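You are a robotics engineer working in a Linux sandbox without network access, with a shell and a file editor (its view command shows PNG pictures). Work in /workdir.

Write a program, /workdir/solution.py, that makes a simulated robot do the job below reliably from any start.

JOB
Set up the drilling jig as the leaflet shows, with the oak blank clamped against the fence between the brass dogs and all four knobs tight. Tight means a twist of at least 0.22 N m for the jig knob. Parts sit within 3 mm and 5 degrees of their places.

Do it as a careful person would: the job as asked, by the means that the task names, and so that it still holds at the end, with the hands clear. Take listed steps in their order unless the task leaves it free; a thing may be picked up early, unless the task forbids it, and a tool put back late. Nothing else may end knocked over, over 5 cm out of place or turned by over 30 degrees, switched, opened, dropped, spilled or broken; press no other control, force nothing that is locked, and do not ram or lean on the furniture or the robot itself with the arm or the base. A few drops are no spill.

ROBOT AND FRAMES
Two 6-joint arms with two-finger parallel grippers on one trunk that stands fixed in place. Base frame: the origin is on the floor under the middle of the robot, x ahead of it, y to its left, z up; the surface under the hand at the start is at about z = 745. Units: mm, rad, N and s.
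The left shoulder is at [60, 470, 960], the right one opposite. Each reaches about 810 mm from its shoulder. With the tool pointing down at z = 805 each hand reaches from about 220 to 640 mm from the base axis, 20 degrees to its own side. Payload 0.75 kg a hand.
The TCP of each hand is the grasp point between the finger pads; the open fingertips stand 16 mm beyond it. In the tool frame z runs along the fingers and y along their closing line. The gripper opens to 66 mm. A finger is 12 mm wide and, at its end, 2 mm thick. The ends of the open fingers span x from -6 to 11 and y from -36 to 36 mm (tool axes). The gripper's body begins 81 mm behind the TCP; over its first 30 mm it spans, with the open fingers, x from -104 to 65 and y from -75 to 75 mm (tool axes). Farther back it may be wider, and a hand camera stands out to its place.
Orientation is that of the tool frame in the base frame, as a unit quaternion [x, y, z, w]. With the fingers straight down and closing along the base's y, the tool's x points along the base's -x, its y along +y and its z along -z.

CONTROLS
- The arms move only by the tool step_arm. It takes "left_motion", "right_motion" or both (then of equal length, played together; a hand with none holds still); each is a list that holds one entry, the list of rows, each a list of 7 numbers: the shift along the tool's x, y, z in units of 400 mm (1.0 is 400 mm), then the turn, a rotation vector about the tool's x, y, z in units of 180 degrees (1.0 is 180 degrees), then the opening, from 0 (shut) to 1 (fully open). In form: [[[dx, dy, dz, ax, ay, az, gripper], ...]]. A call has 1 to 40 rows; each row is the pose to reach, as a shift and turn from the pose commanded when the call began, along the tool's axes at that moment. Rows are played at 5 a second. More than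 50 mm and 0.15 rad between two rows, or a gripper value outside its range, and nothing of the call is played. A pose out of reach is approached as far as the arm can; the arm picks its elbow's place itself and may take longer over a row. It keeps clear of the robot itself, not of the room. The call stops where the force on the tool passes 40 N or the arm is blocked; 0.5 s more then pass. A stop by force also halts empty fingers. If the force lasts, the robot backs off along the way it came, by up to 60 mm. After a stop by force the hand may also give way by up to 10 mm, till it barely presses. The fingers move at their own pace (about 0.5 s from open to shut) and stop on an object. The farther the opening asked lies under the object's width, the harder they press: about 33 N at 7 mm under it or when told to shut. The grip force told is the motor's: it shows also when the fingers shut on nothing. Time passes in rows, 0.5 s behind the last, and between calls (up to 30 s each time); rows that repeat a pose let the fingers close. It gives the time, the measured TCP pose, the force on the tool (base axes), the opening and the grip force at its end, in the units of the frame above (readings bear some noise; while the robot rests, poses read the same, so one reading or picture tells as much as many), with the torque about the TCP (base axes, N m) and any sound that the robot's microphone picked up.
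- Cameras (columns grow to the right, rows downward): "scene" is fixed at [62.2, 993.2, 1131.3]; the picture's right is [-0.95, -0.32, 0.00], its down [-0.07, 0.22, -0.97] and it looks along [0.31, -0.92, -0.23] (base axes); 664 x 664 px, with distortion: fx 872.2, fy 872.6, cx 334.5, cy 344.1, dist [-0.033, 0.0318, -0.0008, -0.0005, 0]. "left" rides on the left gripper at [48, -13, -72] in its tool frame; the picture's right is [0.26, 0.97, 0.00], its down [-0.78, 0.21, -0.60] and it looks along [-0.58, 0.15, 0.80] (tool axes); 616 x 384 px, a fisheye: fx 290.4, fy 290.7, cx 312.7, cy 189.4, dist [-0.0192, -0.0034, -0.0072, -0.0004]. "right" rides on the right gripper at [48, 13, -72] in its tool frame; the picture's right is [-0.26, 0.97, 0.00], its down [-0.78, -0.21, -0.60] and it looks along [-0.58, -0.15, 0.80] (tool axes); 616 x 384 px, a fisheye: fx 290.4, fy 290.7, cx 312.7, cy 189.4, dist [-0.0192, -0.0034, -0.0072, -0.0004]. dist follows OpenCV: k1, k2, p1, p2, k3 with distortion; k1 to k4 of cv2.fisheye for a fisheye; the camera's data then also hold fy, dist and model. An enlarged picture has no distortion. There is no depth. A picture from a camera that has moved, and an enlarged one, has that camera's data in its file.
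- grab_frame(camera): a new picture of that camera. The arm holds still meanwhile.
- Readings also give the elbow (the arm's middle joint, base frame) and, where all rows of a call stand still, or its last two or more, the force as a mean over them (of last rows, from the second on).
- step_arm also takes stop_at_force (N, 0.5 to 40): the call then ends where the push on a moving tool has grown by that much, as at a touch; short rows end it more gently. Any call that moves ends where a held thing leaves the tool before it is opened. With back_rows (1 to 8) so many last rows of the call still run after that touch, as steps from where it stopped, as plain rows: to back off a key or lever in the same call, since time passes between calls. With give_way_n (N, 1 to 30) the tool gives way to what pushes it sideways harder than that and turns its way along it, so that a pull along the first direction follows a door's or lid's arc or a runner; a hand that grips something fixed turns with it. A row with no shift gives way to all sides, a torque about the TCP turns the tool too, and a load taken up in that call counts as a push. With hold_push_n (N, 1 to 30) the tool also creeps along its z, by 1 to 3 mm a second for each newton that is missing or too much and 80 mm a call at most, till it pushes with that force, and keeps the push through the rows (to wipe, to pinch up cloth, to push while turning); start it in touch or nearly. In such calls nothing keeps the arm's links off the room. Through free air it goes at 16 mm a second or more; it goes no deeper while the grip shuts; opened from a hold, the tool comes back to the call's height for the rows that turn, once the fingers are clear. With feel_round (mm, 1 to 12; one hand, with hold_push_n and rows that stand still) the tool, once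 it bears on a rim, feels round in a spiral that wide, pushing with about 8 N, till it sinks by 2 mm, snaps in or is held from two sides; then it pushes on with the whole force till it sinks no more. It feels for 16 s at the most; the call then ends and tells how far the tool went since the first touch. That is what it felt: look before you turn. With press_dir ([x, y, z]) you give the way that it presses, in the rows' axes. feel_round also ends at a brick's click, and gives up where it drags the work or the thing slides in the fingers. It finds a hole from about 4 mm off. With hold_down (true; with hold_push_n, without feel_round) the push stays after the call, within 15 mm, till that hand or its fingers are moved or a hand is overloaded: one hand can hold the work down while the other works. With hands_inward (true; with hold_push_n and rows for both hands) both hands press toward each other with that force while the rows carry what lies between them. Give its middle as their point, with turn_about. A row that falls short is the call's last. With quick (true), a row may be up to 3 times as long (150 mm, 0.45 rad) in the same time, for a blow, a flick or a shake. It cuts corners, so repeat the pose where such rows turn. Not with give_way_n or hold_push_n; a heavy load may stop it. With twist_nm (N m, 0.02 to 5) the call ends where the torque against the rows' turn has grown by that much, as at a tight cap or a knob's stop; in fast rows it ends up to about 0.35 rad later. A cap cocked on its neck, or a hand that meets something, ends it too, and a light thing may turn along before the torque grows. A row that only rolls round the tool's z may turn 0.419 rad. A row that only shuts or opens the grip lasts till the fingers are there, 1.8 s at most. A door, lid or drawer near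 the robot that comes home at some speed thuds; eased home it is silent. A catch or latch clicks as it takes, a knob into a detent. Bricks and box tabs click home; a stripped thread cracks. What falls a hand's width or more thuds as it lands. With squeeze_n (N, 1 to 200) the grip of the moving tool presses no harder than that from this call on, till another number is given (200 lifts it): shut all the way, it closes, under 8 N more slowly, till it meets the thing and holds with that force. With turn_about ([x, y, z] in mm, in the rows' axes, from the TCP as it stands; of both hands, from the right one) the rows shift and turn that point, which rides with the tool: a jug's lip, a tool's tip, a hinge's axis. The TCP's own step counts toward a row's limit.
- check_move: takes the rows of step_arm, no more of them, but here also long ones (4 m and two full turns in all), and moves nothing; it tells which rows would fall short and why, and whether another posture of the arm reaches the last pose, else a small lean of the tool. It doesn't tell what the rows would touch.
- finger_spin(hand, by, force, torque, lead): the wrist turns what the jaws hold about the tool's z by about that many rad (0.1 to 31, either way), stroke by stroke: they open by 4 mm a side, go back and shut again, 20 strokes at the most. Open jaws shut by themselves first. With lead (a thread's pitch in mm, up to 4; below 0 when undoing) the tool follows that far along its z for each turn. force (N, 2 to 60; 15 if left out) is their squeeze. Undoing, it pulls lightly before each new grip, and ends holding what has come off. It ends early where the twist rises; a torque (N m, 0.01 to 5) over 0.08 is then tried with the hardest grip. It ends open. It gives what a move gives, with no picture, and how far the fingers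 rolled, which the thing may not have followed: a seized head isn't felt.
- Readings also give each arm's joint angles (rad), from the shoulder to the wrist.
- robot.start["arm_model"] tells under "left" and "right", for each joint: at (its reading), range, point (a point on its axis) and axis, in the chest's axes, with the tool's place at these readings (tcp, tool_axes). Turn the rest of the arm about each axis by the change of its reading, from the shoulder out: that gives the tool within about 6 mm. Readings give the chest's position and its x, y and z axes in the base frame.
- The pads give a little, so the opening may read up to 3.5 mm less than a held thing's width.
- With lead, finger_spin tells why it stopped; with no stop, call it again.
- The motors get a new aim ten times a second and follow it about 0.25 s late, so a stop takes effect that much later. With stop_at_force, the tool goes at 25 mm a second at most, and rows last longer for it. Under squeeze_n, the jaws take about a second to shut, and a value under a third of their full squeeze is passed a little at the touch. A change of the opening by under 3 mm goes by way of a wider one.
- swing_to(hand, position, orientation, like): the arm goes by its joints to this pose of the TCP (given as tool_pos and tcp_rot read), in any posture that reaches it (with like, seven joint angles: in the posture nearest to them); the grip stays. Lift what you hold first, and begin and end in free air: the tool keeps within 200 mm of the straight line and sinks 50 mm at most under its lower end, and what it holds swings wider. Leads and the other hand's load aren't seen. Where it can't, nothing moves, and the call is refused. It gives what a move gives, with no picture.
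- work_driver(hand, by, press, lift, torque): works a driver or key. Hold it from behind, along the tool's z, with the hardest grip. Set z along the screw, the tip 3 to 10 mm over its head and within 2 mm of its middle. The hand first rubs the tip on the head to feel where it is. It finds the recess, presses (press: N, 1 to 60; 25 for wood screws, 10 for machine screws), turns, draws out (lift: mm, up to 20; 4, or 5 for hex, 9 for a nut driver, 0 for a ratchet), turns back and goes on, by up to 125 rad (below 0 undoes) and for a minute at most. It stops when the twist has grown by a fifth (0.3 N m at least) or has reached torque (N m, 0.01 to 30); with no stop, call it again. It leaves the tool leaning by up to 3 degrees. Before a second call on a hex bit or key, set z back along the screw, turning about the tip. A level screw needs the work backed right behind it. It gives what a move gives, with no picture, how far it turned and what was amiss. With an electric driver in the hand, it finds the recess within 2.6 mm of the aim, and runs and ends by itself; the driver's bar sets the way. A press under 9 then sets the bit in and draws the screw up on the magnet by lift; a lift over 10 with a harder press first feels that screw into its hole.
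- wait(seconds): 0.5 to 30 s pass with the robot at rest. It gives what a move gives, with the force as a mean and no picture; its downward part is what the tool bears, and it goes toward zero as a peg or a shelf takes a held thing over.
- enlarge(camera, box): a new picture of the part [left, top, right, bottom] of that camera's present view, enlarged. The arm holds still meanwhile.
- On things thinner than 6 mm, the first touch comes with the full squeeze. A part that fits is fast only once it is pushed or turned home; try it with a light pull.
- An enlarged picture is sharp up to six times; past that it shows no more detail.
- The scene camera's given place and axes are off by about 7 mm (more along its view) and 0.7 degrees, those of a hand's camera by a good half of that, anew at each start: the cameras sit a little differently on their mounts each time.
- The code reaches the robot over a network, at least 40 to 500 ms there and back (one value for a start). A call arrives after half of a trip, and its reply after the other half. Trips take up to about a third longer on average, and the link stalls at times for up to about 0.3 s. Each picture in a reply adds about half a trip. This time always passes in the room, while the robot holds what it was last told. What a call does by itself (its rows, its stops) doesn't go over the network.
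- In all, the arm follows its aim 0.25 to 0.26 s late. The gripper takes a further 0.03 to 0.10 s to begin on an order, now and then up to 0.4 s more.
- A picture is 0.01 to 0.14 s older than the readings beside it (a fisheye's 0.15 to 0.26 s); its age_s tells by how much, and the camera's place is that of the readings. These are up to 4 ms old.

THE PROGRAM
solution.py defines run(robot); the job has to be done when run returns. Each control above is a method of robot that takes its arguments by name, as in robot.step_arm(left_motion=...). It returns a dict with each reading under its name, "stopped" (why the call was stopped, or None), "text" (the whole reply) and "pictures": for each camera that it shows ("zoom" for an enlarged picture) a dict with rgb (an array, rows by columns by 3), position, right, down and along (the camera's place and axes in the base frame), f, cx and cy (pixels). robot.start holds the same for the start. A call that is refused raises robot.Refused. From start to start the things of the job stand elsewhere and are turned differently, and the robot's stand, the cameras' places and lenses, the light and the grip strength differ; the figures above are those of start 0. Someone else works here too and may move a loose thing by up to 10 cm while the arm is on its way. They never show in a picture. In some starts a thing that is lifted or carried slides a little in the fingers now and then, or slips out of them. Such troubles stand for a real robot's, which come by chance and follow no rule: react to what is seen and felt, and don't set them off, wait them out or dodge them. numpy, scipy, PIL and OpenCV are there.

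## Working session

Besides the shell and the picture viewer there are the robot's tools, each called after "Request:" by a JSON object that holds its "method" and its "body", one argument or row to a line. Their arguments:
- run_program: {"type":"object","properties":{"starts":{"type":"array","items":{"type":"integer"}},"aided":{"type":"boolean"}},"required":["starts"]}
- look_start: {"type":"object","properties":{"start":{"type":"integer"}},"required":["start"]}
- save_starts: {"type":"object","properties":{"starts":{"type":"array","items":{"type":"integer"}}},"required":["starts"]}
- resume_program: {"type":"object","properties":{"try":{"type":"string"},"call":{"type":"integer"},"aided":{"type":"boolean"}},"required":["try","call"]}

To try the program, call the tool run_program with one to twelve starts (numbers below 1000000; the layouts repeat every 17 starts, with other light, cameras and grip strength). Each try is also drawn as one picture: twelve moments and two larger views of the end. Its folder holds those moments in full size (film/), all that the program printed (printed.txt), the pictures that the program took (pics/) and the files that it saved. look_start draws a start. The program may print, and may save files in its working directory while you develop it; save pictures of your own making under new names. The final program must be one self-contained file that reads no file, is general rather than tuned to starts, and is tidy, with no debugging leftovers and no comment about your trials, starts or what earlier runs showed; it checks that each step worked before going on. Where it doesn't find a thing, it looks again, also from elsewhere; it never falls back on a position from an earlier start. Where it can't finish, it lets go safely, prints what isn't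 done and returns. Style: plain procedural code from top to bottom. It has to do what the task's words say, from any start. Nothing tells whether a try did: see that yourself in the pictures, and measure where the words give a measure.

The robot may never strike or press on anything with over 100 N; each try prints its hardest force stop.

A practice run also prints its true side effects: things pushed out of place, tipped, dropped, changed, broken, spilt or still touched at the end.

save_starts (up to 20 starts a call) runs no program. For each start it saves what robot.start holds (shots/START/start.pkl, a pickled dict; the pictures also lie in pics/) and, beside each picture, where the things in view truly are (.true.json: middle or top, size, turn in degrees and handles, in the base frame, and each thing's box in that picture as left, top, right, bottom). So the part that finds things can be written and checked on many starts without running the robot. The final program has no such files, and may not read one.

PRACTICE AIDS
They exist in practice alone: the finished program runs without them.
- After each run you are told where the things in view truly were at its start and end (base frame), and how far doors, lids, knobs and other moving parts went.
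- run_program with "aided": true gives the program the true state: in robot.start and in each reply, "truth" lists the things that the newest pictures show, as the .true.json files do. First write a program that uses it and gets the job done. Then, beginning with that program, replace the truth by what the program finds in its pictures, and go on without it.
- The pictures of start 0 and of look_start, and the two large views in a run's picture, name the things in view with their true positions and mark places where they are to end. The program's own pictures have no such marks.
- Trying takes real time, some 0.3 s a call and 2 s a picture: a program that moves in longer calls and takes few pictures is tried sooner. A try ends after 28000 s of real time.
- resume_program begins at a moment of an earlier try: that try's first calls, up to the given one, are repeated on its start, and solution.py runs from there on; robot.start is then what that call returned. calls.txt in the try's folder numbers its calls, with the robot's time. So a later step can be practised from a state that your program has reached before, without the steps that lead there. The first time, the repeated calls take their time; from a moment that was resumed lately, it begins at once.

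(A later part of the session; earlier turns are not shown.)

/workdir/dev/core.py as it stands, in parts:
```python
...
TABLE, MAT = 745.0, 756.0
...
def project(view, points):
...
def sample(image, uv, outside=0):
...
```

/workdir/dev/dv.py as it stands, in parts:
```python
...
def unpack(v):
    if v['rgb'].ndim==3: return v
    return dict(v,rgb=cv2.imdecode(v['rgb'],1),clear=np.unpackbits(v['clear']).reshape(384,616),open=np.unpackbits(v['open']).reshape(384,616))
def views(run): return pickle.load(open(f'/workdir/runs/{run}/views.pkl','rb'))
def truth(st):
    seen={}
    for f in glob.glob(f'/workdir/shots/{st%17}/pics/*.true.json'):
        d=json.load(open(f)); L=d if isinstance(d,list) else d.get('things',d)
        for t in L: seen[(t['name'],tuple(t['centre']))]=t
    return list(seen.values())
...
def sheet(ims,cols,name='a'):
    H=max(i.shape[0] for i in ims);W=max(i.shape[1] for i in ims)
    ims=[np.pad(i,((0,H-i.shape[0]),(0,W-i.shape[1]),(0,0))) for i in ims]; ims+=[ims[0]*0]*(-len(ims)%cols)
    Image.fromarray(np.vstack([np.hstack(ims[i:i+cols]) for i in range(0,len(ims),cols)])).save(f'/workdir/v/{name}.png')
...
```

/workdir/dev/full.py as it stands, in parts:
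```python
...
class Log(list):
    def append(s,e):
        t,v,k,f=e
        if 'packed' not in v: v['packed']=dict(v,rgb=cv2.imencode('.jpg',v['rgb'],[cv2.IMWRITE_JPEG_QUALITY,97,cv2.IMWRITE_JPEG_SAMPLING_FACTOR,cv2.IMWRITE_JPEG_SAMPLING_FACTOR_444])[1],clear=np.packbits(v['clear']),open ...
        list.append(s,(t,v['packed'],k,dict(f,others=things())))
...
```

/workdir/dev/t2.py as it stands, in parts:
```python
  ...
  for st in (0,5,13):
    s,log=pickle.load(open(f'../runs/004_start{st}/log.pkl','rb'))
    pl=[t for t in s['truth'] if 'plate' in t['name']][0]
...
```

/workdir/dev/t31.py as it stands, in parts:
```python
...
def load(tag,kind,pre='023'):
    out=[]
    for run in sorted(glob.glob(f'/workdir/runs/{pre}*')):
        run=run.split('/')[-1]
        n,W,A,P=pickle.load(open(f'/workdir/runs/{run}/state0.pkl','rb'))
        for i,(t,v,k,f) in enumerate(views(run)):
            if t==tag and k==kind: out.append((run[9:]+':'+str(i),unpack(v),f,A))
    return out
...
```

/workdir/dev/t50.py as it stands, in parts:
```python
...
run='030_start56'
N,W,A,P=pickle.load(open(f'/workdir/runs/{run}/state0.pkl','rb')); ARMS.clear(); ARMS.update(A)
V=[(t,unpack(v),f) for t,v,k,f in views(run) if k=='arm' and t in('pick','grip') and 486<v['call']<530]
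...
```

```bash
cd /workdir/src; cat p3.py; cat devtail.py; cat build.sh final.sh mk.sh exphead.py
```

```text
# ---------------------------------------------------------------- clearance and travel

MAP_LOW, MAP_SIZE = np.array([50, -950]), (1700, 900)


def block(low, high, step):
    """Points on the faces of a box."""
    grid = np.stack(np.meshgrid(*[np.linspace(a, b, int((b - a) / step) + 2) for a, b in zip(low, high)]), -1).reshape(-1, 3)
    return grid[np.any(np.isclose(grid, low) | np.isclose(grid, high), 1)]


def finger_points():
    slices = []
    for z in np.r_[np.arange(16, -30, -2.0), np.arange(-30, -63, -4.0)]:
        x0, x1, y0, y1 = (np.interp(-z, -FINGER[:, 0], FINGER[:, k]) for k in range(1, 5))
        ring = block((x0, y0, 0), (x1, y1, 9), 4)
        slices.append(ring[np.isclose(ring[:, 2], 3)] * [1, 1, 0] + z * Z)
    return np.vstack(slices)


ONE_FINGER = finger_points()
BODY = np.vstack([block((-22, -75, -111), (22, 75, -68), 10), block((22, -26, -111), (65, 26, -81), 9),
                  block((38, -25, -90), (60, 25, -68), 7), block((-104, -30, -125), (-22, 30, -81), 10),
                  block((-38, -40, -240), (38, 40, -111), 14)])


def fingers(opening):
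    one = ONE_FINGER + opening / 2 * Y
    return np.vstack([one, one * [1, -1, 1]])


def solid_corners(solid):
    x, y, half_x, half_y, bottom, top = solid
    if half_y:
        rim = np.array([[-1, -1], [1, -1], [1, 1], [-1, 1]]) * [half_x, half_y]
    else:
        rim = half_x * np.c_[np.cos(np.arange(16) * np.pi / 8), np.sin(np.arange(16) * np.pi / 8)]
    return np.vstack([np.c_[rim + [x, y], np.full(len(rim), z)] for z in (bottom, top)])


def part_points(kind):
    shape = SHAPES[kind]
    return np.vstack([shape['edges'][:, :3]] + [solid_corners(solid) for solid in shape['solids']])


def things(*left_out):
    """Kind and pose of the plate and of every part that lies somewhere known."""
    return [(p['kind'], p['pose']) for p in [WORLD['plate']] + PARTS
            if p['pose'] is not None and not any(p is other for other in left_out)]


def raise_map(heights, corners, z):
    hull = cv2.convexHull((corners[:, :2] - MAP_LOW).astype(np.float32))[:, 0]
    x0, y0 = np.maximum(hull.min(0).astype(int) - 1, 0)
    x1, y1 = np.maximum(hull.max(0).astype(int) + 2, 0)
    window = heights[y0:y1, x0:x1]
    if window.size:
        inside = np.zeros(window.shape, np.uint8)
        cv2.fillConvexPoly(inside, np.round((hull - [x0, y0]) * 16).astype(np.int32), 1, shift=4)
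        np.maximum(window, inside * np.float32(z), out=window)


def height_map(items, leaflet=True):
    """How high the room reaches over each square millimetre, with the given things in it."""
    heights = np.full(MAP_SIZE, TABLE, np.float32)
    heights[:, :170 - MAP_LOW[0]] = 840
    (x0, y0), (x1, y1) = WORLD['mat']
    raise_map(heights, np.array([[x0, y0], [x1, y0], [x1, y1], [x0, y1]]), MAT)
    for rise in range(0, 280 * leaflet, 10):
        foot, middle = x1 + 5 + 0.55 * rise, (y0 + y1) / 2
        raise_map(heights, np.array([[x, middle + y] for x in (foot, foot + 200) for y in (-230, 230)]), TABLE + rise + 10)
    for kind, T in items:
        for solid in SHAPES[kind]['solids']:
            corners = apply(T, solid_corners(solid))
            raise_map(heights, corners, corners[:, 2].max())
    return heights


def widened(heights, margin):
    return cv2.dilate(heights, cv2.getStructuringElement(cv2.MORPH_ELLIPSE, (2 * margin + 1,) * 2))


def headroom(heights, points):
    cells = np.clip(np.round(points[:, :2] - MAP_LOW).astype(int), 0, np.array(MAP_SIZE[::-1]) - 1)
    return float((points[:, 2] - heights[cells[:, 1], cells[:, 0]]).min())


def joints_near(h, T):
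    """Joints for T, or for the nearest pose towards the shoulder that the arm reaches."""
    back = (SHOULDER[h] - T[:3, 3]) * [1, 1, 0]
    for distance in (0, 4, 8, 14, 20, 30, 45):
        q = joints_for(h, shifted(T, back / length(back) * distance))
        if q is not None:
            return q
    return None


def moving_points(h):
    arm = ARMS[h]
    points = [fingers(arm['opening'])[::4], BODY[::2]]
    if arm['held']:
        points.append(apply(arm['held']['grip'], part_points(arm['held']['kind'])))
    return np.vstack(points)


def travel(h, goal, opening=None):
    """Rise as far as the way needs, swing across by the joints and sink onto the goal pose."""
    arm, other = ARMS[h], 'left' if h == 'right' else 'right'
    if not ARMS[other]['parked']:
        park(other)
    arm['parked'] = False
    return cross(h, goal, opening)


def cross(h, goal, opening=None):
    arm = ARMS[h]
    heights, points, start = widened(height_map(things()), 12), moving_points(h), true_pose(h)
    last, route = joints_near(h, goal), None
    if last is None:
        return False
    lowest = min(start[2, 3], goal[2, 3])
    for level in lowest + np.arange(0, 260, 15):
        up, down = (joints_near(h, shifted(T, max(level - T[2, 3], 0) * Z)) for T in (start, goal))
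        if up is None or down is None:
            continue
        route = [up, down, last]
        count = int(np.abs(down - up).max() / 0.04) + 2
        if all(headroom(heights, apply(true_pose(h, up + (down - up) * s), points)) > 14 for s in np.linspace(0, 1, count)):
            break
    route = [q for q, before in zip(route or [last], [arm['q']] + (route or [])) if np.abs(q - before).max() > 0.002]
    arrived = not route or not drive(h, route, 26.0 if arm['held'] else 38.0, opening, rest=2)['stopped']
    if arm['adrift']:
        resync(h, arm['command'])
    return arrived


def busy_hand():
    return 'left' if ARMS['right']['parked'] else 'right'


def park(h):
    side = np.sign(SHOULDER[h][1])
    cross(h, hand_pose([300, side * 440, 990], -side * 10 * DEG))
    ARMS[h]['parked'] = True


# ---------------------------------------------------------------- calibration

USUAL_ERRORS = np.array([0.04] * 6 + [4.0] * 3 + [0.007] * 3 + [5.0] * 3 + [0.007] * 3)


def viewpoint(h, target, distance, yaw, tilt, roll=0.0):
    """The tool pose from which the camera sees the target in the free space above the fingers."""
    T = hand_pose(target, yaw, tilt, roll)
    side = 13 * np.sign(-SHOULDER[h][1])
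    return T @ pose(-(LENS + side * Y) - distance * np.array([-0.33, -side * 0.007, 0.94]))


def bearing(h, point):
    return np.arctan2(point[1] - SHOULDER[h][1], point[0] - SHOULDER[h][0])


def add_sighting(view, found):
    relative = inv(view['camera']) @ found['pose']
    back = inv(relative)
    carry = np.block([[back[:3, :3], np.cross(back[:3, 3], back[:3, :3].T).T], [np.zeros((3, 3)), back[:3, :3]]])
    noise = carry @ np.diag([0.15] * 3 + [0.0005] * 3) ** 2 @ carry.T
    covariance = found['covariance'] + noise
    arm = ARMS[view['hand']]
    arm['sightings'].append((view['q'], arm['lens'] @ relative, np.linalg.cholesky(np.linalg.inv(covariance)).T))


def adopt(unknowns):
    """Take on values for the plate's place and heading and, in units of their usual size, the errors of both arms."""
    WORLD['plate']['pose'] = pose([*unknowns[:2], MAT], rot(unknowns[2] * Z))
    for h, errors in zip(ARMS, unknowns[3:].reshape(2, 18)):
        set_errors(h, errors * USUAL_ERRORS)


def misfits(unknowns):
    """How unusual these values are, and how far each sighting of the plate differs from what they predict."""
    adopt(unknowns)
    back, rows = inv(WORLD['plate']['pose']), [unknowns[3:]]
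    for h, arm in ARMS.items():
        for q, relative, root in arm['sightings']:
            D = back @ true_pose(h, q) @ arm['mount'] @ relative
            rows.append(root @ np.r_[D[:3, 3], cv2.Rodrigues(D[:3, :3])[0].ravel()])
    return np.concatenate(rows)


def solve_errors():
    """Find the errors of both arms, and the plate's place, that explain all sightings of the plate."""
    plate = WORLD['plate']['pose']
    unknowns = np.concatenate([[*plate[:2, 3], heading(plate)]] + [arm['errors'] / USUAL_ERRORS for arm in ARMS.values()])
    for _ in range(3):
        now = misfits(unknowns)
        J = np.array([(misfits(unknowns + 1e-3 * step) - now) / 1e-3 for step in np.eye(len(unknowns))]).T
        unknowns = unknowns - np.linalg.lstsq(J, now, rcond=None)[0]
    WORLD['misfit'] = np.linalg.norm(misfits(unknowns)[36:].reshape(-1, 6), axis=1)  # dev
    adopt(unknowns)


def calibration_poses(h, count):
    """Reachable, clear and widely differing poses from which an arm's camera sees the plate."""
    random = np.random.default_rng(1)
    centre = apply(WORLD['plate']['pose'], [0, 0, 30])
    heights, points = widened(height_map(things()), 25), moving_points(h)
    options = []
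    for _ in range(2500):
        target = centre + random.uniform([-50, -70, 0], [30, 70, 0])
        T = viewpoint(h, target, random.uniform(190, 380), bearing(h, centre) + random.uniform(-100, 100) * DEG,
                      random.uniform(-30, 48) * DEG, random.uniform(-28, 28) * DEG)
        q = joints_for(h, T, 0.08)
        if q is not None and 900 < T[2, 3] < 1060 and T[0, 3] > 260 and abs(q[3]) < 1.2 and headroom(heights, apply(T, points)) > 55:
            options.append((q, T))
    weight, chosen = np.array([3, 2, 1.5, 1.2, 1.5, 0.8]), [ARMS[h]['q']]
    poses = []
    while options and len(poses) < count:
        q, T = options.pop(int(np.argmax([min(length((q - c) * weight) for c in chosen) for q, _ in options])))
        chosen.append(q)
        poses.append((q, T))
    return poses


def calibrate(h, count):
    arm, views = ARMS[h], []
    poses = calibration_poses(h, count)
    while poses:
        travel(h, poses.pop(int(np.argmin([np.abs(q - arm['q']).max() for q, _ in poses])))[1])
        view = look(h)
        found = fit('plate', WORLD['plate']['pose'], [view], (15, 15, 15, 3, 3, 3), (16, 10, 6, 4, 3, 2, 2), by_colour=3)
        if found['match'] < 0.7:
            found = search_plate(view)
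        if found and found['good'] > 60:
            add_sighting(view, found)
            solve_errors()
        views.append(view)
    print('calibrated', h, len(arm['sightings']), WORLD['misfit'])  # dev
    return views


def inspect(h, target, distance, yaw=0.0, steepest=-15):
    """Go where the camera sees the target from about that far, as steeply as the reach allows, and look."""
    heights, points = widened(height_map(things()), 12), moving_points(h)
    for tilt in range(steepest, 46, 10):
        for turn in (0, 0.5, 1):
            T = viewpoint(h, target, distance, yaw + turn * wrap(bearing(h, target) - yaw), tilt * DEG)
            if joints_for(h, T, 0.03) is not None and headroom(heights, apply(T, points)) > 20:
                travel(h, T)
                return look(h)
    return None


def views_of(targets, distance, yaw=0.0, steepest=-15):
    """Look at each target, with the nearer hand or else the other."""
    views = []
    for target in targets:
        near, far = ('left', 'right') if target[1] > 0 else ('right', 'left')
        views.append(inspect(near, target, distance, yaw, steepest) or inspect(far, target, distance, yaw, steepest))
    return [view for view in views if view]


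import contextlib, pickle, time, traceback
np.set_printoptions(suppress=True, linewidth=220, precision=1)
class Budget(BaseException): pass
class Abort(BaseException): pass
class Proxy:
    def __init__(s,robot,n=0): s.r=robot; s.start=robot.start; s.Refused=robot.Refused; s.n=n; s.log=[]; s.limit=n+200; s.truth=None
    def __getattr__(s,name):
        f=getattr(s.r,name)
        def g(**kw):
            if s.n>s.limit: s.limit+=60; raise Budget()
            t=time.time(); before={h:a['command'].copy() for h,a in ARMS.items()}; r=f(**kw); s.n+=1
            s.log.append(dict(before=before,kw=kw,n=s.n,name=name,dt=time.time()-t,rows=len((kw.get('left_motion') or kw.get('right_motion') or [[]])[0]),r={k:v for k,v in r.items() if k not in('pictures','truth')}) if name!='grab_frame' else dict(s.log[-1] if s.log else dict(r={}),n=s.n,name=name,rows=0,before=before,dt=time.time()-t))
            odd=' | '.join(l for l in r['text'].split('\n') if not l.startswith(('left','right','chest','time','stops so far'))) if name=='step_arm' else ''
            if r.get('stopped') or odd: print('#',s.n,'STOPPED' if r.get('stopped') else 'NOTE',r.get('stopped'),odd[:200])
            s.truth=r.get('truth')
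            return r
        return g
def keep_state(k):
    W={a:b for a,b in WORLD.items() if a not in('robot','log')}; pickle.dump((WORLD['robot'].n,W,ARMS,PARTS),open(f'state{k}.pkl','wb')); dump()
def dump():
    pickle.dump(list(WORLD.get('log',[])),open('views.pkl','wb')); pickle.dump(WORLD['robot'].log,open('calls.pkl','wb'))
class Log(list):
    def append(s,e):
        t,v,k,f=e
        if 'packed' not in v: v['packed']=dict(v,rgb=cv2.imencode('.jpg',v['rgb'],[cv2.IMWRITE_JPEG_QUALITY,97,cv2.IMWRITE_JPEG_SAMPLING_FACTOR,cv2.IMWRITE_JPEG_SAMPLING_FACTOR_444])[1],clear=np.packbits(v['clear']),open=np.packbits(v['open']),call=WORLD['robot'].n) if 'rgb' in v else {}
        list.append(s,(t,v['packed'],k,dict(f,others=things())))
    def __iadd__(s,L):
        for e in L: s.append(e)
        return s
job=run
import os
START=int(os.getcwd().split('start')[-1]) if 'start' in os.getcwd() else -1
SKIP={}; BUDGET=420; FAILS=[]; TRIED=[]; MAXFAIL=1
DROPPING=False; TIGHTEN=True; ARMED=[]; RNG=np.random.default_rng(START+1)
DROPS=[*RNG.choice([2,3,13,14],2,False),*RNG.choice([4,5,15,16],2,False),*RNG.choice([0,1,6,7,8,9,10,11,12],2,False)]
NAMES={'insert':'insert','fence':'fence','blank':'blank','dog':'dog','post':'post','arm':'clamp arm','washer':'washer','knob':'knob'}
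real_look,real_send,real_approach,real_tighten,real_look_for=look,send,approach,tighten,look_for
SEEN={}
def look(h):
    v=real_look(h); L=WORLD['robot'].truth
    if L:
        L=L if isinstance(L,list) else L.get('things',L); v['truth']=L
        for t in L: SEEN[t['name'],tuple(np.round(t['centre']))]=t
    return v
def look_for(kind,last=None):
    SEEN.clear(); t=time.time(); n=WORLD['robot'].n; ok=real_look_for(kind,last)
    known=[middle_of(kind,p['pose']) for p in PARTS if p['kind']==kind and p['pose'] is not None and (p['home'] is not None or not p['failed'])]
    print('LOOKED',kind,ok,'last',last is not None and last[:3,3],'calls',WORLD['robot'].n-n,'%.0fs'%(time.time()-t),'truth',[(np.round(t['centre']).tolist(),t.get('tilt')) for t in SEEN.values() if NAMES[kind] in t['name'] and 'strip' not in t['name'] and all(length(k-t['centre'])>12 for k in known)])
    return ok
def approach(plan,seat_of):
    if ARMED==['step']: ARMED[:]=['now']
    return real_approach(plan,seat_of)
def send(h,commands,openings=None,**o):
    if ARMED==['now'] and len(commands)>4 and ARMS[h]['held']:
        ARMED.clear(); k=int(RNG.integers(1,len(commands)-2)); part=ARMS[h]['held']
        real_send(h,commands[:k+2],[0]*k+[min(66,part['width']+6)]*2); print('DROPPED',part['kind'],held_pose(h)[:3,3],'in plate',apply(inv(WORLD['plate']['pose']),held_pose(h)[:3,3]))
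        return dict(real_send(h,[commands[k+1]]*4,0),stopped='dev drop')
    return real_send(h,commands,openings,**o)
def tighten(part,home): return real_tighten(part,home) if TIGHTEN else True
real_step=do_step
def do_step(kind,home):
    k=[i for i,s in enumerate(STEPS) if s[0]==kind and length(home[:3,3]-s[2][:3,3])<1][0]; rb=WORLD['robot']
    if k in SKIP.get(START,()): return
    rb.limit=rb.n+BUDGET+200*(kind=='knob' and TIGHTEN); ARMED[:]=['step']*(DROPPING and k in DROPS and k not in TRIED)
    try: real_step(kind,home)
    except Budget as e:
        print('STEP FAILED',k,kind,repr(e)); FAILS.append(k); rb.limit=rb.n+80; clear_hands()
        if len(FAILS)>=MAXFAIL: raise Abort()
    except Exception as e:
        TRIED.append(k)
        if TRIED.count(k)<2: raise
        print('STEP FAILED',k,kind,repr(e)); FAILS.append(k); rb.limit=rb.n+80; clear_hands()
        if len(FAILS)>=MAXFAIL: raise Abort()
    rb.limit=rb.n+80
def run(robot):
    t0=time.time(); rb=Proxy(robot)
    with open('out.txt','w',buffering=1) as f, contextlib.redirect_stdout(f):
        try: job(rb)
        except BaseException: traceback.print_exc(file=f)
        dump(); print('fails',FAILS,'calls',rb.n,'real %d'%(time.time()-t0))
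    print(''.join(open('out.txt').readlines()[-2:])[:300])
#!/bin/bash
cd /workdir/src; cat p[0-9].py > /workdir/dev/core.py; cat p[0-9].py devtail.py > /workdir/dev/full.py
#!/bin/bash
cd /workdir; src/build.sh; grep -v '# dev$' dev/core.py > solution.py
python - <<'PY'
import ast,builtins,re
s=open('/workdir/solution.py').read(); t=ast.parse(s)
top=set()
for n in t.body:
    if isinstance(n,(ast.FunctionDef,ast.ClassDef)): top.add(n.name)
    elif isinstance(n,(ast.Import,ast.ImportFrom)): top|={(a.asname or a.name) for a in n.names}
    elif isinstance(n,ast.Assign):
        for g in n.targets: top|={x.id for x in ast.walk(g) if isinstance(x,ast.Name)}
loads=[x.id for x in ast.walk(t) if isinstance(x,ast.Name) and isinstance(x.ctx,ast.Load)]
print('unused top-level:',[n for n in top if n not in loads])
for f in t.body:
    if isinstance(f,ast.FunctionDef):
        st={x.id for x in ast.walk(f) if isinstance(x,ast.Name) and isinstance(x.ctx,ast.Store)}
        args={x.arg for x in ast.walk(f) if isinstance(x,ast.arg)}
        inner={x.name for x in ast.walk(f) if isinstance(x,(ast.FunctionDef,ast.ExceptHandler)) and x.name}
        ld={x.id for x in ast.walk(f) if isinstance(x,ast.Name) and isinstance(x.ctx,ast.Load)}
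        u=(st|args)-ld-{'_'}; 
        if u: print(f.name,'unused',u)
        u=ld-st-args-inner-top-set(dir(builtins))
        if u: print(f.name,'UNDEFINED',u)
print([l.strip()[:100] for l in s.split('\n') if re.search(r"print\(|'log'|traceback|keep_state|truth|open\(",l)])
print(len(s.split('\n')),'lines; longest',max(map(len,s.split('\n'))))
PY
#!/bin/bash
cd /workdir; src/build.sh; cat dev/full.py src/exphead.py dev/$1 > solution.py

def load_state(path):
    n,W,A,P=pickle.load(open(path,'rb')); rb=WORLD['robot']; WORLD.update(W); ARMS.clear(); ARMS.update(A); PARTS[:]=P; rb.n=n; WORLD['log']=Log(); note(rb.start)
    for p in PARTS+[WORLD['plate']]: p.setdefault('pushes',[])
    for a in ARMS.values():
        if a['doubt'].shape!=(12,12): a['doubt']=np.diag([2,4,3,2,2,2,1,2,2,1,1,1])**2/1e6
def of(kind): return [p for p in PARTS if p['kind']==kind]
def extra(r): return ' | '.join(l for l in r['text'].split('\n') if not l.startswith(('left','right','chest','time')))
def step_home(k): return STEPS[k][0],STEPS[k][2]
def truth_near(h,name,T,tag):
    r=WORLD['robot'].grab_frame(camera=h); v=make_view(h,r['pictures'][h]); L=r['truth']; L=L if isinstance(L,list) else L.get('things',L)
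    pl=[t for t in L if 'plate' in t['name']]
    c=[t for t in L if name in t['name']]
    if c:
        t=min(c,key=lambda t:length(np.array(t['centre'])-T)); print('TRUTH',tag,'mine',T,'true',t['centre'],t['foot_top_z'],'tilt',t['tilt'],'diff',np.array(t['centre'])-T,'plate',pl and pl[0]['centre'],WORLD['plate']['pose'][:3,3],'tool',true_pose(h)[:3,3])
    else: print('TRUTH',tag,'not seen')
    WORLD['log'].append((tag,v,'plate',WORLD['plate'].copy())); return v
def job(robot):
    WORLD.clear(); WORLD['robot']=robot; body(robot)
```

```bash
cd /workdir/dev; cat > t70.py <<'E'
from dv import *
names=set()
for st in range(17):
    L=truth(st)
    names|={t['name'] for t in L}
    pl=[x for x in L if 'plate' in x['name']][0]
    out=[f"{st} plate {pl['centre'][:2]} yaw {pl['yaw']}"]
    for t in L:
        if any(w in t['name'] for w in ('leaf','mat','sheet','stand','instr')): out.append(f"{t['name']} {t['centre']} {t.get('size')} yaw {t.get('yaw')} tilt {t.get('tilt')} {t.get('foot_top_z')}")
    print(' | '.join(out))
print(names)
E
python t70.py
```

```text
0 plate [470.0, -170.0] yaw -90.0
1 plate [520.0, -220.0] yaw -90.0
2 plate [470.0, -120.0] yaw -90.0
3 plate [470.0, -170.0] yaw -90.0
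4 plate [520.0, -70.0] yaw -90.0
5 plate [470.0, -70.0] yaw -90.0
6 plate [520.0, -170.0] yaw -90.0
7 plate [470.0, -170.0] yaw -90.0
8 plate [520.0, -220.0] yaw -90.0
9 plate [470.0, -170.0] yaw -90.0
10 plate [520.0, -170.0] yaw -90.0
11 plate [520.0, -320.0] yaw -90.0
12 plate [470.0, -170.0] yaw -90.0
13 plate [453.0, -41.0] yaw -88.0
14 plate [520.0, -220.0] yaw -90.0
15 plate [520.0, -120.0] yaw -90.0
16 plate [520.0, -70.0] yaw -90.0
{'jig knob', 'drilling jig plate', 'square insert', 'oak blank', 'blue heel post', 'wide washer', 'red clamp arm', 'cherry fence', 'brass dog'}
```

```bash
cd /workdir/dev; cat > t71.py <<'E'
from dv import *
ims=[]
for st in range(17):
    f=glob.glob(f'/workdir/shots/{st}/pics/*scene.png')[0]
    im=np.array(Image.open(f).convert('RGB'))[200:600,0:664].copy(); cv2.putText(im,str(st),(3,26),0,1,(255,255,0),2); ims.append(cv2.resize(im,None,fx=.7,fy=.7,interpolation=cv2.INTER_AREA))
sheet(ims,4,'b')
E
python t71.py
```

```text
(no output)
```

View /workdir/v/b.png

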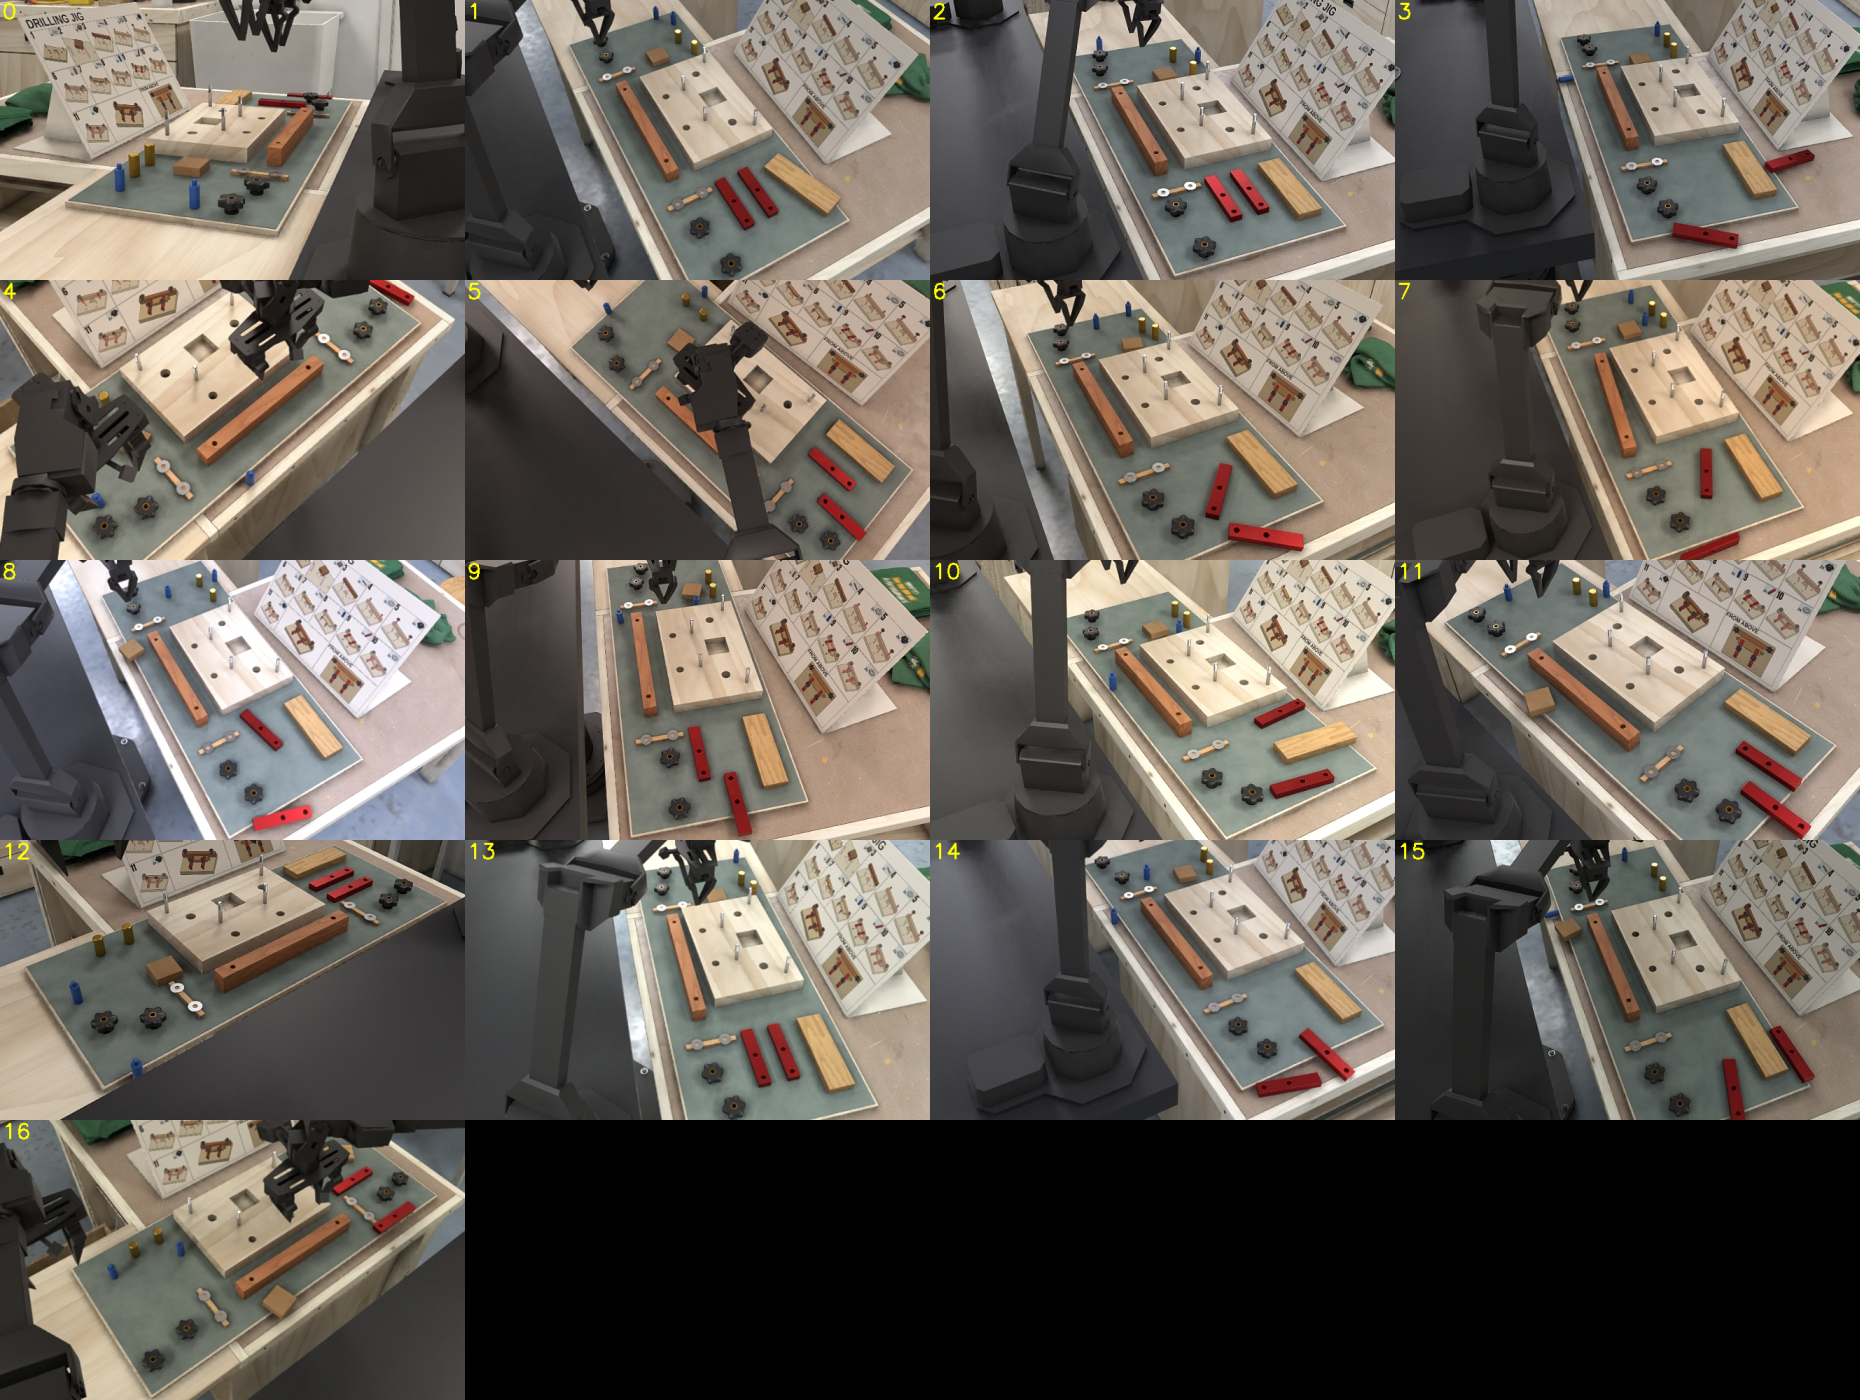

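```bash
cd /workdir; ls runs | tr '\n' ' ' | cut -c1-4000; echo; for d in runs/*; do [ -f $d/views.pkl ] && echo -n "$(basename $d) "; done; echo; sed -n 255,375p src/p2.py
```

```text
002_start0 003_start0 004_start0 004_start13 004_start5 005_start0 005_start1 005_start2 005_start3 005_start4 005_start5 006_start0 006_start1 006_start2 007_start0 008_start0 009_start0 010_start0 011_start0 012_start0 012_start10 012_start11 012_start12 012_start14 012_start15 012_start16 012_start3 012_start4 012_start6 012_start7 012_start8 013_start0 014_start0 015_start0 016_start0 017_start0 018_start0 019_start0 020_start0 021_start0 021_start1 021_start13 021_start2 021_start5 021_start9 022_start9 023_start0 023_start1 023_start13 023_start16 023_start2 023_start5 024_start17 024_start20 024_start21 024_start25 024_start31 024_start32 025_start25 026_start17 026_start20 026_start21 026_start25 027_start34 027_start35 027_start36 027_start37 027_start38 027_start39 027_start40 027_start41 027_start42 027_start43 027_start44 027_start45 028_start38 029_start38 030_start46 030_start47 030_start48 030_start49 030_start50 030_start51 030_start52 030_start53 030_start54 030_start55 030_start56 030_start57 031_start58 031_start59 031_start60 031_start61 031_start62 031_start63 031_start64 031_start65 031_start66 031_start67 031_start68 031_start69 032_start70 032_start71 032_start72 032_start73 032_start74 032_start75 032_start76 032_start77 032_start78 032_start79 032_start80 032_start81 033_start82 033_start83 033_start84 033_start85 033_start86 033_start87 033_start88 033_start89 033_start90 033_start91 033_start92 033_start93 034_start89 035_start77 036_start70 037_start70 038_start78 039_start78 040_start77 041_start77 042_start100 042_start101 042_start102 042_start103 042_start104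 042_start105 042_start94 042_start95 042_start96 042_start97 042_start98 042_start99 043_start106 043_start107 043_start108 043_start109 043_start110 043_start111 043_start112 043_start113 043_start114 043_start115 043_start116 043_start117 

013_start0 014_start0 015_start0 016_start0 017_start0 018_start0 019_start0 020_start0 021_start0 021_start1 021_start13 021_start2 021_start5 021_start9 022_start9 023_start0 023_start1 023_start13 023_start16 023_start2 023_start5 024_start17 024_start20 024_start21 024_start25 024_start31 024_start32 025_start25 026_start17 026_start20 026_start21 026_start25 027_start34 027_start35 027_start36 027_start37 027_start38 027_start39 027_start40 027_start41 027_start42 027_start43 027_start44 027_start45 028_start38 029_start38 030_start46 030_start47 030_start48 030_start49 030_start50 030_start51 030_start52 030_start53 030_start54 030_start55 030_start56 030_start57 031_start58 031_start59 031_start60 031_start61 031_start62 031_start63 031_start64 031_start65 031_start66 031_start67 031_start68 031_start69 032_start70 032_start71 032_start72 032_start73 032_start74 032_start75 032_start76 032_start77 032_start78 032_start79 032_start80 032_start81 035_start77 036_start70 037_start70 038_start78 039_start78 040_start77 041_start77 
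        return np.zeros((0, 7)), np.zeros(0), np.zeros(0, bool), len(rows)
    total, rows, points, uv = len(rows), rows[keep], points[keep], uv[keep]
    slope = np.stack([(project(view, points + 0.1 * T[:3, k]) - uv) / 0.1 for k in range(3)], 2)
    along, out = (np.einsum('nij,nj->ni', slope, rows[:, k:k + 3]) for k in (3, 12))
    normal = np.c_[-along[:, 1], along[:, 0]] / (np.linalg.norm(along, axis=1)[:, None] + 1e-9)
    normal *= np.where((normal * out).sum(1) < 0, -1, 1)[:, None]
    pull = np.einsum('ni,nij->nj', normal, slope)
    offsets, found, glare = edge_offsets(image, mask, uv, normal, reach, image.ndim == 2)
    return np.c_[pull, np.cross(rows[:, :3], pull), glare], offsets, found, total


def fit(kind, start, views, spread, reaches, others=(), frame=None, by_colour=0, riders=()):
    """Fit a part's edges to the views. Spread: how far (mm, degrees) it may lie from the start, in
    the axes of frame (the base's by default). The first by_colour rounds use the colour's outline.
    Riders: kinds and places of parts that are fixed to it."""
    axes = start[:3, :3] if frame is None else frame[:3, :3].T @ start[:3, :3]
    root = np.diag([0, 0, 0, 0, 0, 0, 1 / 0.4])
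    root[:6, :6] = np.kron(np.eye(2), axes) / (np.array(spread) * [1, 1, 1, DEG, DEG, DEG])[:, None]
    prior, T = root.T @ root, start
    images = [likeness(view, kind) for view in views] if by_colour else None
    for k, reach in enumerate(reaches):
        if k == by_colour:
            images = [view['rgb'].astype(np.float32) for view in views]
        terms = [edge_terms(*member, T, view, image, reach, others)
                 for view, image in zip(views, images) for member in [(kind, pose()), *riders]]
        J, offsets, found = (np.concatenate([term[n] for term in terms]) for n in range(3))
        away = inv(start) @ T
        away, d = np.r_[away[:3, 3], turn_of(away[:3, :3]), 0], np.zeros(7)
        for width in (1.0, 0.5, 0.3, 0.25, 0.25):
            weight = found / (1 + ((offsets - J @ d) / (width * reach)) ** 2) ** 2 / (0.3 * reach) ** 2
            information = J.T @ (J * weight[:, None]) + prior
            d = np.linalg.solve(information, J.T @ (weight * offsets) - prior @ away)
        T = T @ twist(d[:6])
    good = int((found & (np.abs(offsets - J @ d) < 0.9)).sum())
    return dict(pose=T, good=good, match=good / max(len(found), 1), seen=len(found) / max(sum(t[3] for t in terms), 1),
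                covariance=np.linalg.inv(information)[:6, :6], glare=d[6])


def from_above(views, kind, z, low, high, cell):
    """A map of the colour's likeness on the level z, averaged over the views, and how often each cell is seen."""
    xs, ys = np.meshgrid(np.arange(low[0], high[0], cell), np.arange(low[1], high[1], cell))
    points = np.stack([xs, ys, 0 * xs + z], -1)
    total, count = np.zeros(xs.shape, np.float32), np.zeros(xs.shape, np.float32)
    for view in views:
        uv = project(view, points)
        sight = view['camera'][:3, 3] - points
        weight = sample(mask_for(view, kind), uv) * (sight[..., 2] / np.linalg.norm(sight, axis=2)) ** 4
        total += weight * sample(likeness(view, kind), uv)
        count += weight
    return total / np.maximum(count, 1e-6), count


def ring_kernel(cell, aspect=1.0, yaw=0.0):
    """Weights for the doubled directions of the edges of a washer's rim and hole, which show as ovals
    of this aspect. Their ends count most, since any straight edge suits their sides."""
    steps, turn = np.arange(-12, 13) * cell, np.exp(1j * yaw)
    offsets = (steps + 1j * steps[:, None] + 1e-9) / turn
    size = np.hypot(offsets.real, offsets.imag / aspect)
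    normal = (offsets.real + 1j * offsets.imag / aspect ** 2) / size
    slope = np.abs(normal)
    ring = sum(share * np.exp(-((size - radius) / slope) ** 2) for radius, share in ((12, 1.0), (4.5, 0.7))) / slope ** 1.5
    return ring / ring.sum() * (normal * turn / slope) ** 2


def ring_maps(views, z, low, high, cell, kernels):
    """For each kernel, a map of how well the edges round each place on the level z suit it, in the best view.
    Bare steel mirrors its surroundings, so its colour tells little."""
    xs, ys = np.meshgrid(np.arange(low[0], high[0], cell), np.arange(low[1], high[1], cell))
    points, maps = np.stack([xs, ys, 0 * xs + z], -1), np.zeros((len(kernels), *xs.shape), np.float32)
    for view in views:
        uv = project(view, points)
        image = sample(np.log(view['rgb'].astype(np.float32) + 20), uv)
        slope = ((cv2.Sobel(image, -1, 1, 0) + 1j * cv2.Sobel(image, -1, 0, 1)) ** 2).sum(2) * sample(view['open'], uv)
        slope /= np.abs(slope) + 0.3
        sight = view['camera'][:3, 3] - points
        weight = ramp(sight[..., 2] / np.linalg.norm(sight, axis=2), 0.4, 0.85)
        for best, kernel in zip(maps, kernels):
            np.maximum(best, weight * (cv2.filter2D(slope.real, -1, kernel.real) + cv2.filter2D(slope.imag, -1, kernel.imag)), out=best)
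    return maps


def footprint(half_x, half_y, yaw, cell, rim):
    """A kernel that averages over a rectangle (or disc) and subtracts the mean of a rim around it."""
    size = int((np.hypot(half_x, half_y) + 1.5 * rim) / cell) + 1
    xs, ys = np.meshgrid(*[np.arange(-size, size + 1) * cell] * 2)
    u, v = xs * np.cos(yaw) + ys * np.sin(yaw), ys * np.cos(yaw) - xs * np.sin(yaw)
    beyond = np.maximum(np.abs(u) - half_x, np.abs(v) - half_y) if half_y else np.hypot(u, v) - half_x
    inside, around = (beyond < 0) & (beyond > -2 * rim), (beyond > 0.2 * rim) & (beyond < 1.2 * rim)
    return (inside / inside.sum() - 0.7 * around / around.sum()).astype(np.float32)


def summits(scores, yaws, low, cell, apart, most, least):
    """The best places (score, x, y, yaw) in maps of scores, one map for each yaw."""
    best, found = scores.max(0), []
    while len(found) < most and best.max() > least:
        row, column = np.unravel_index(best.argmax(), best.shape)
        found.append((float(best[row, column]), low[0] + column * cell, low[1] + row * cell, yaws[scores[:, row, column].argmax()]))
        cv2.circle(best, (int(column), int(row)), int(apart / cell), -1.0, -1)
    return found


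def peaks(image, half_x, half_y, yaws, low, cell, rim, most, least):
    """The best places (score, x, y, yaw) for a footprint in a map."""
    scores = [cv2.filter2D(image, -1, footprint(half_x, half_y, yaw, cell, rim), borderType=cv2.BORDER_CONSTANT) for yaw in yaws]
    return summits(np.array(scores), yaws, low, cell, max(0.6 * half_x, 20), most, least)


def search_plate(view, others=()):
    """Find the plate anywhere in a view, also with a camera that is some degrees off."""
    low, high = (250, -650), (800, 350)
    pale, count = from_above([view], 'plate', MAT + 30, low, high, 5)
    pale = np.where(count > 0.02, pale, 0.5).astype(np.float32)
    fits = []
    for _, x, y, yaw in peaks(pale, 100, 150, np.arange(-36, 37, 6) * DEG, low, 5, 22, 4, 0.2):
        for dx, dy in ((0, 0), (15, 0), (-15, 0), (30, 0), (-30, 0), (0, 20), (0, -20)):
            start = pose([x + dx, y + dy, MAT], rot(yaw * Z))
            fits.append(fit('plate', start, [view], (40, 40, 20, 4, 4, 8), (24, 18, 14, 10, 7, 5, 4, 3, 2, 2), others, by_colour=5))
            if fits[-1]['match'] > 0.7 and fits[-1]['good'] > 120:
                return fits[-1]
    best = max(fits, key=lambda f: f['good'], default=None)
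    return best if best and best['match'] > 0.55 and best['good'] > 70 else None
```

```bash
cd /workdir/dev; cat > t72.py <<'E'
from dv import *
ims=[]
for st in range(58,82):
    run=('031' if st<70 else '032')+f'_start{st}'
    n,W,A,P=pickle.load(open(f'/workdir/runs/{run}/state0.pkl','rb'))
    V=[unpack(e[1]) for e in views(run) if e[0] in('survey','over') and e[1]]
    (x0,y0),(x1,y1)=W['mat']; mid=(y0+y1)/2
    ys,xs=np.meshgrid(np.arange(mid+300,mid-300,-1.),np.arange(x1+110,x1-20,-1.))
    pts=np.stack([xs,ys,0*xs+TABLE+1],-1); best=np.zeros(xs.shape); im=np.zeros((*xs.shape,3),np.uint8)
    for v in V:
        uv=project(v,pts); s=v['camera'][:3,3]-pts; w=sample(v['open'],uv)*(s[...,2]/np.linalg.norm(s,axis=2))**4/np.linalg.norm(s,axis=2)
        m=w>best; best[m]=w[m]; im[m]=sample(v['rgb'],uv)[m]
    for d in (0,25,50,75): im[110-d,::6]=(255,0,0)
    cv2.putText(im,f'{st} L{st%17} x1 {x1:.0f}',(3,16),0,.5,(0,0,255),2); ims.append(np.pad(im,((2,2),(2,2),(0,0))))
sheet(ims,3)
E
python t72.py
```

```text
(no output)
```

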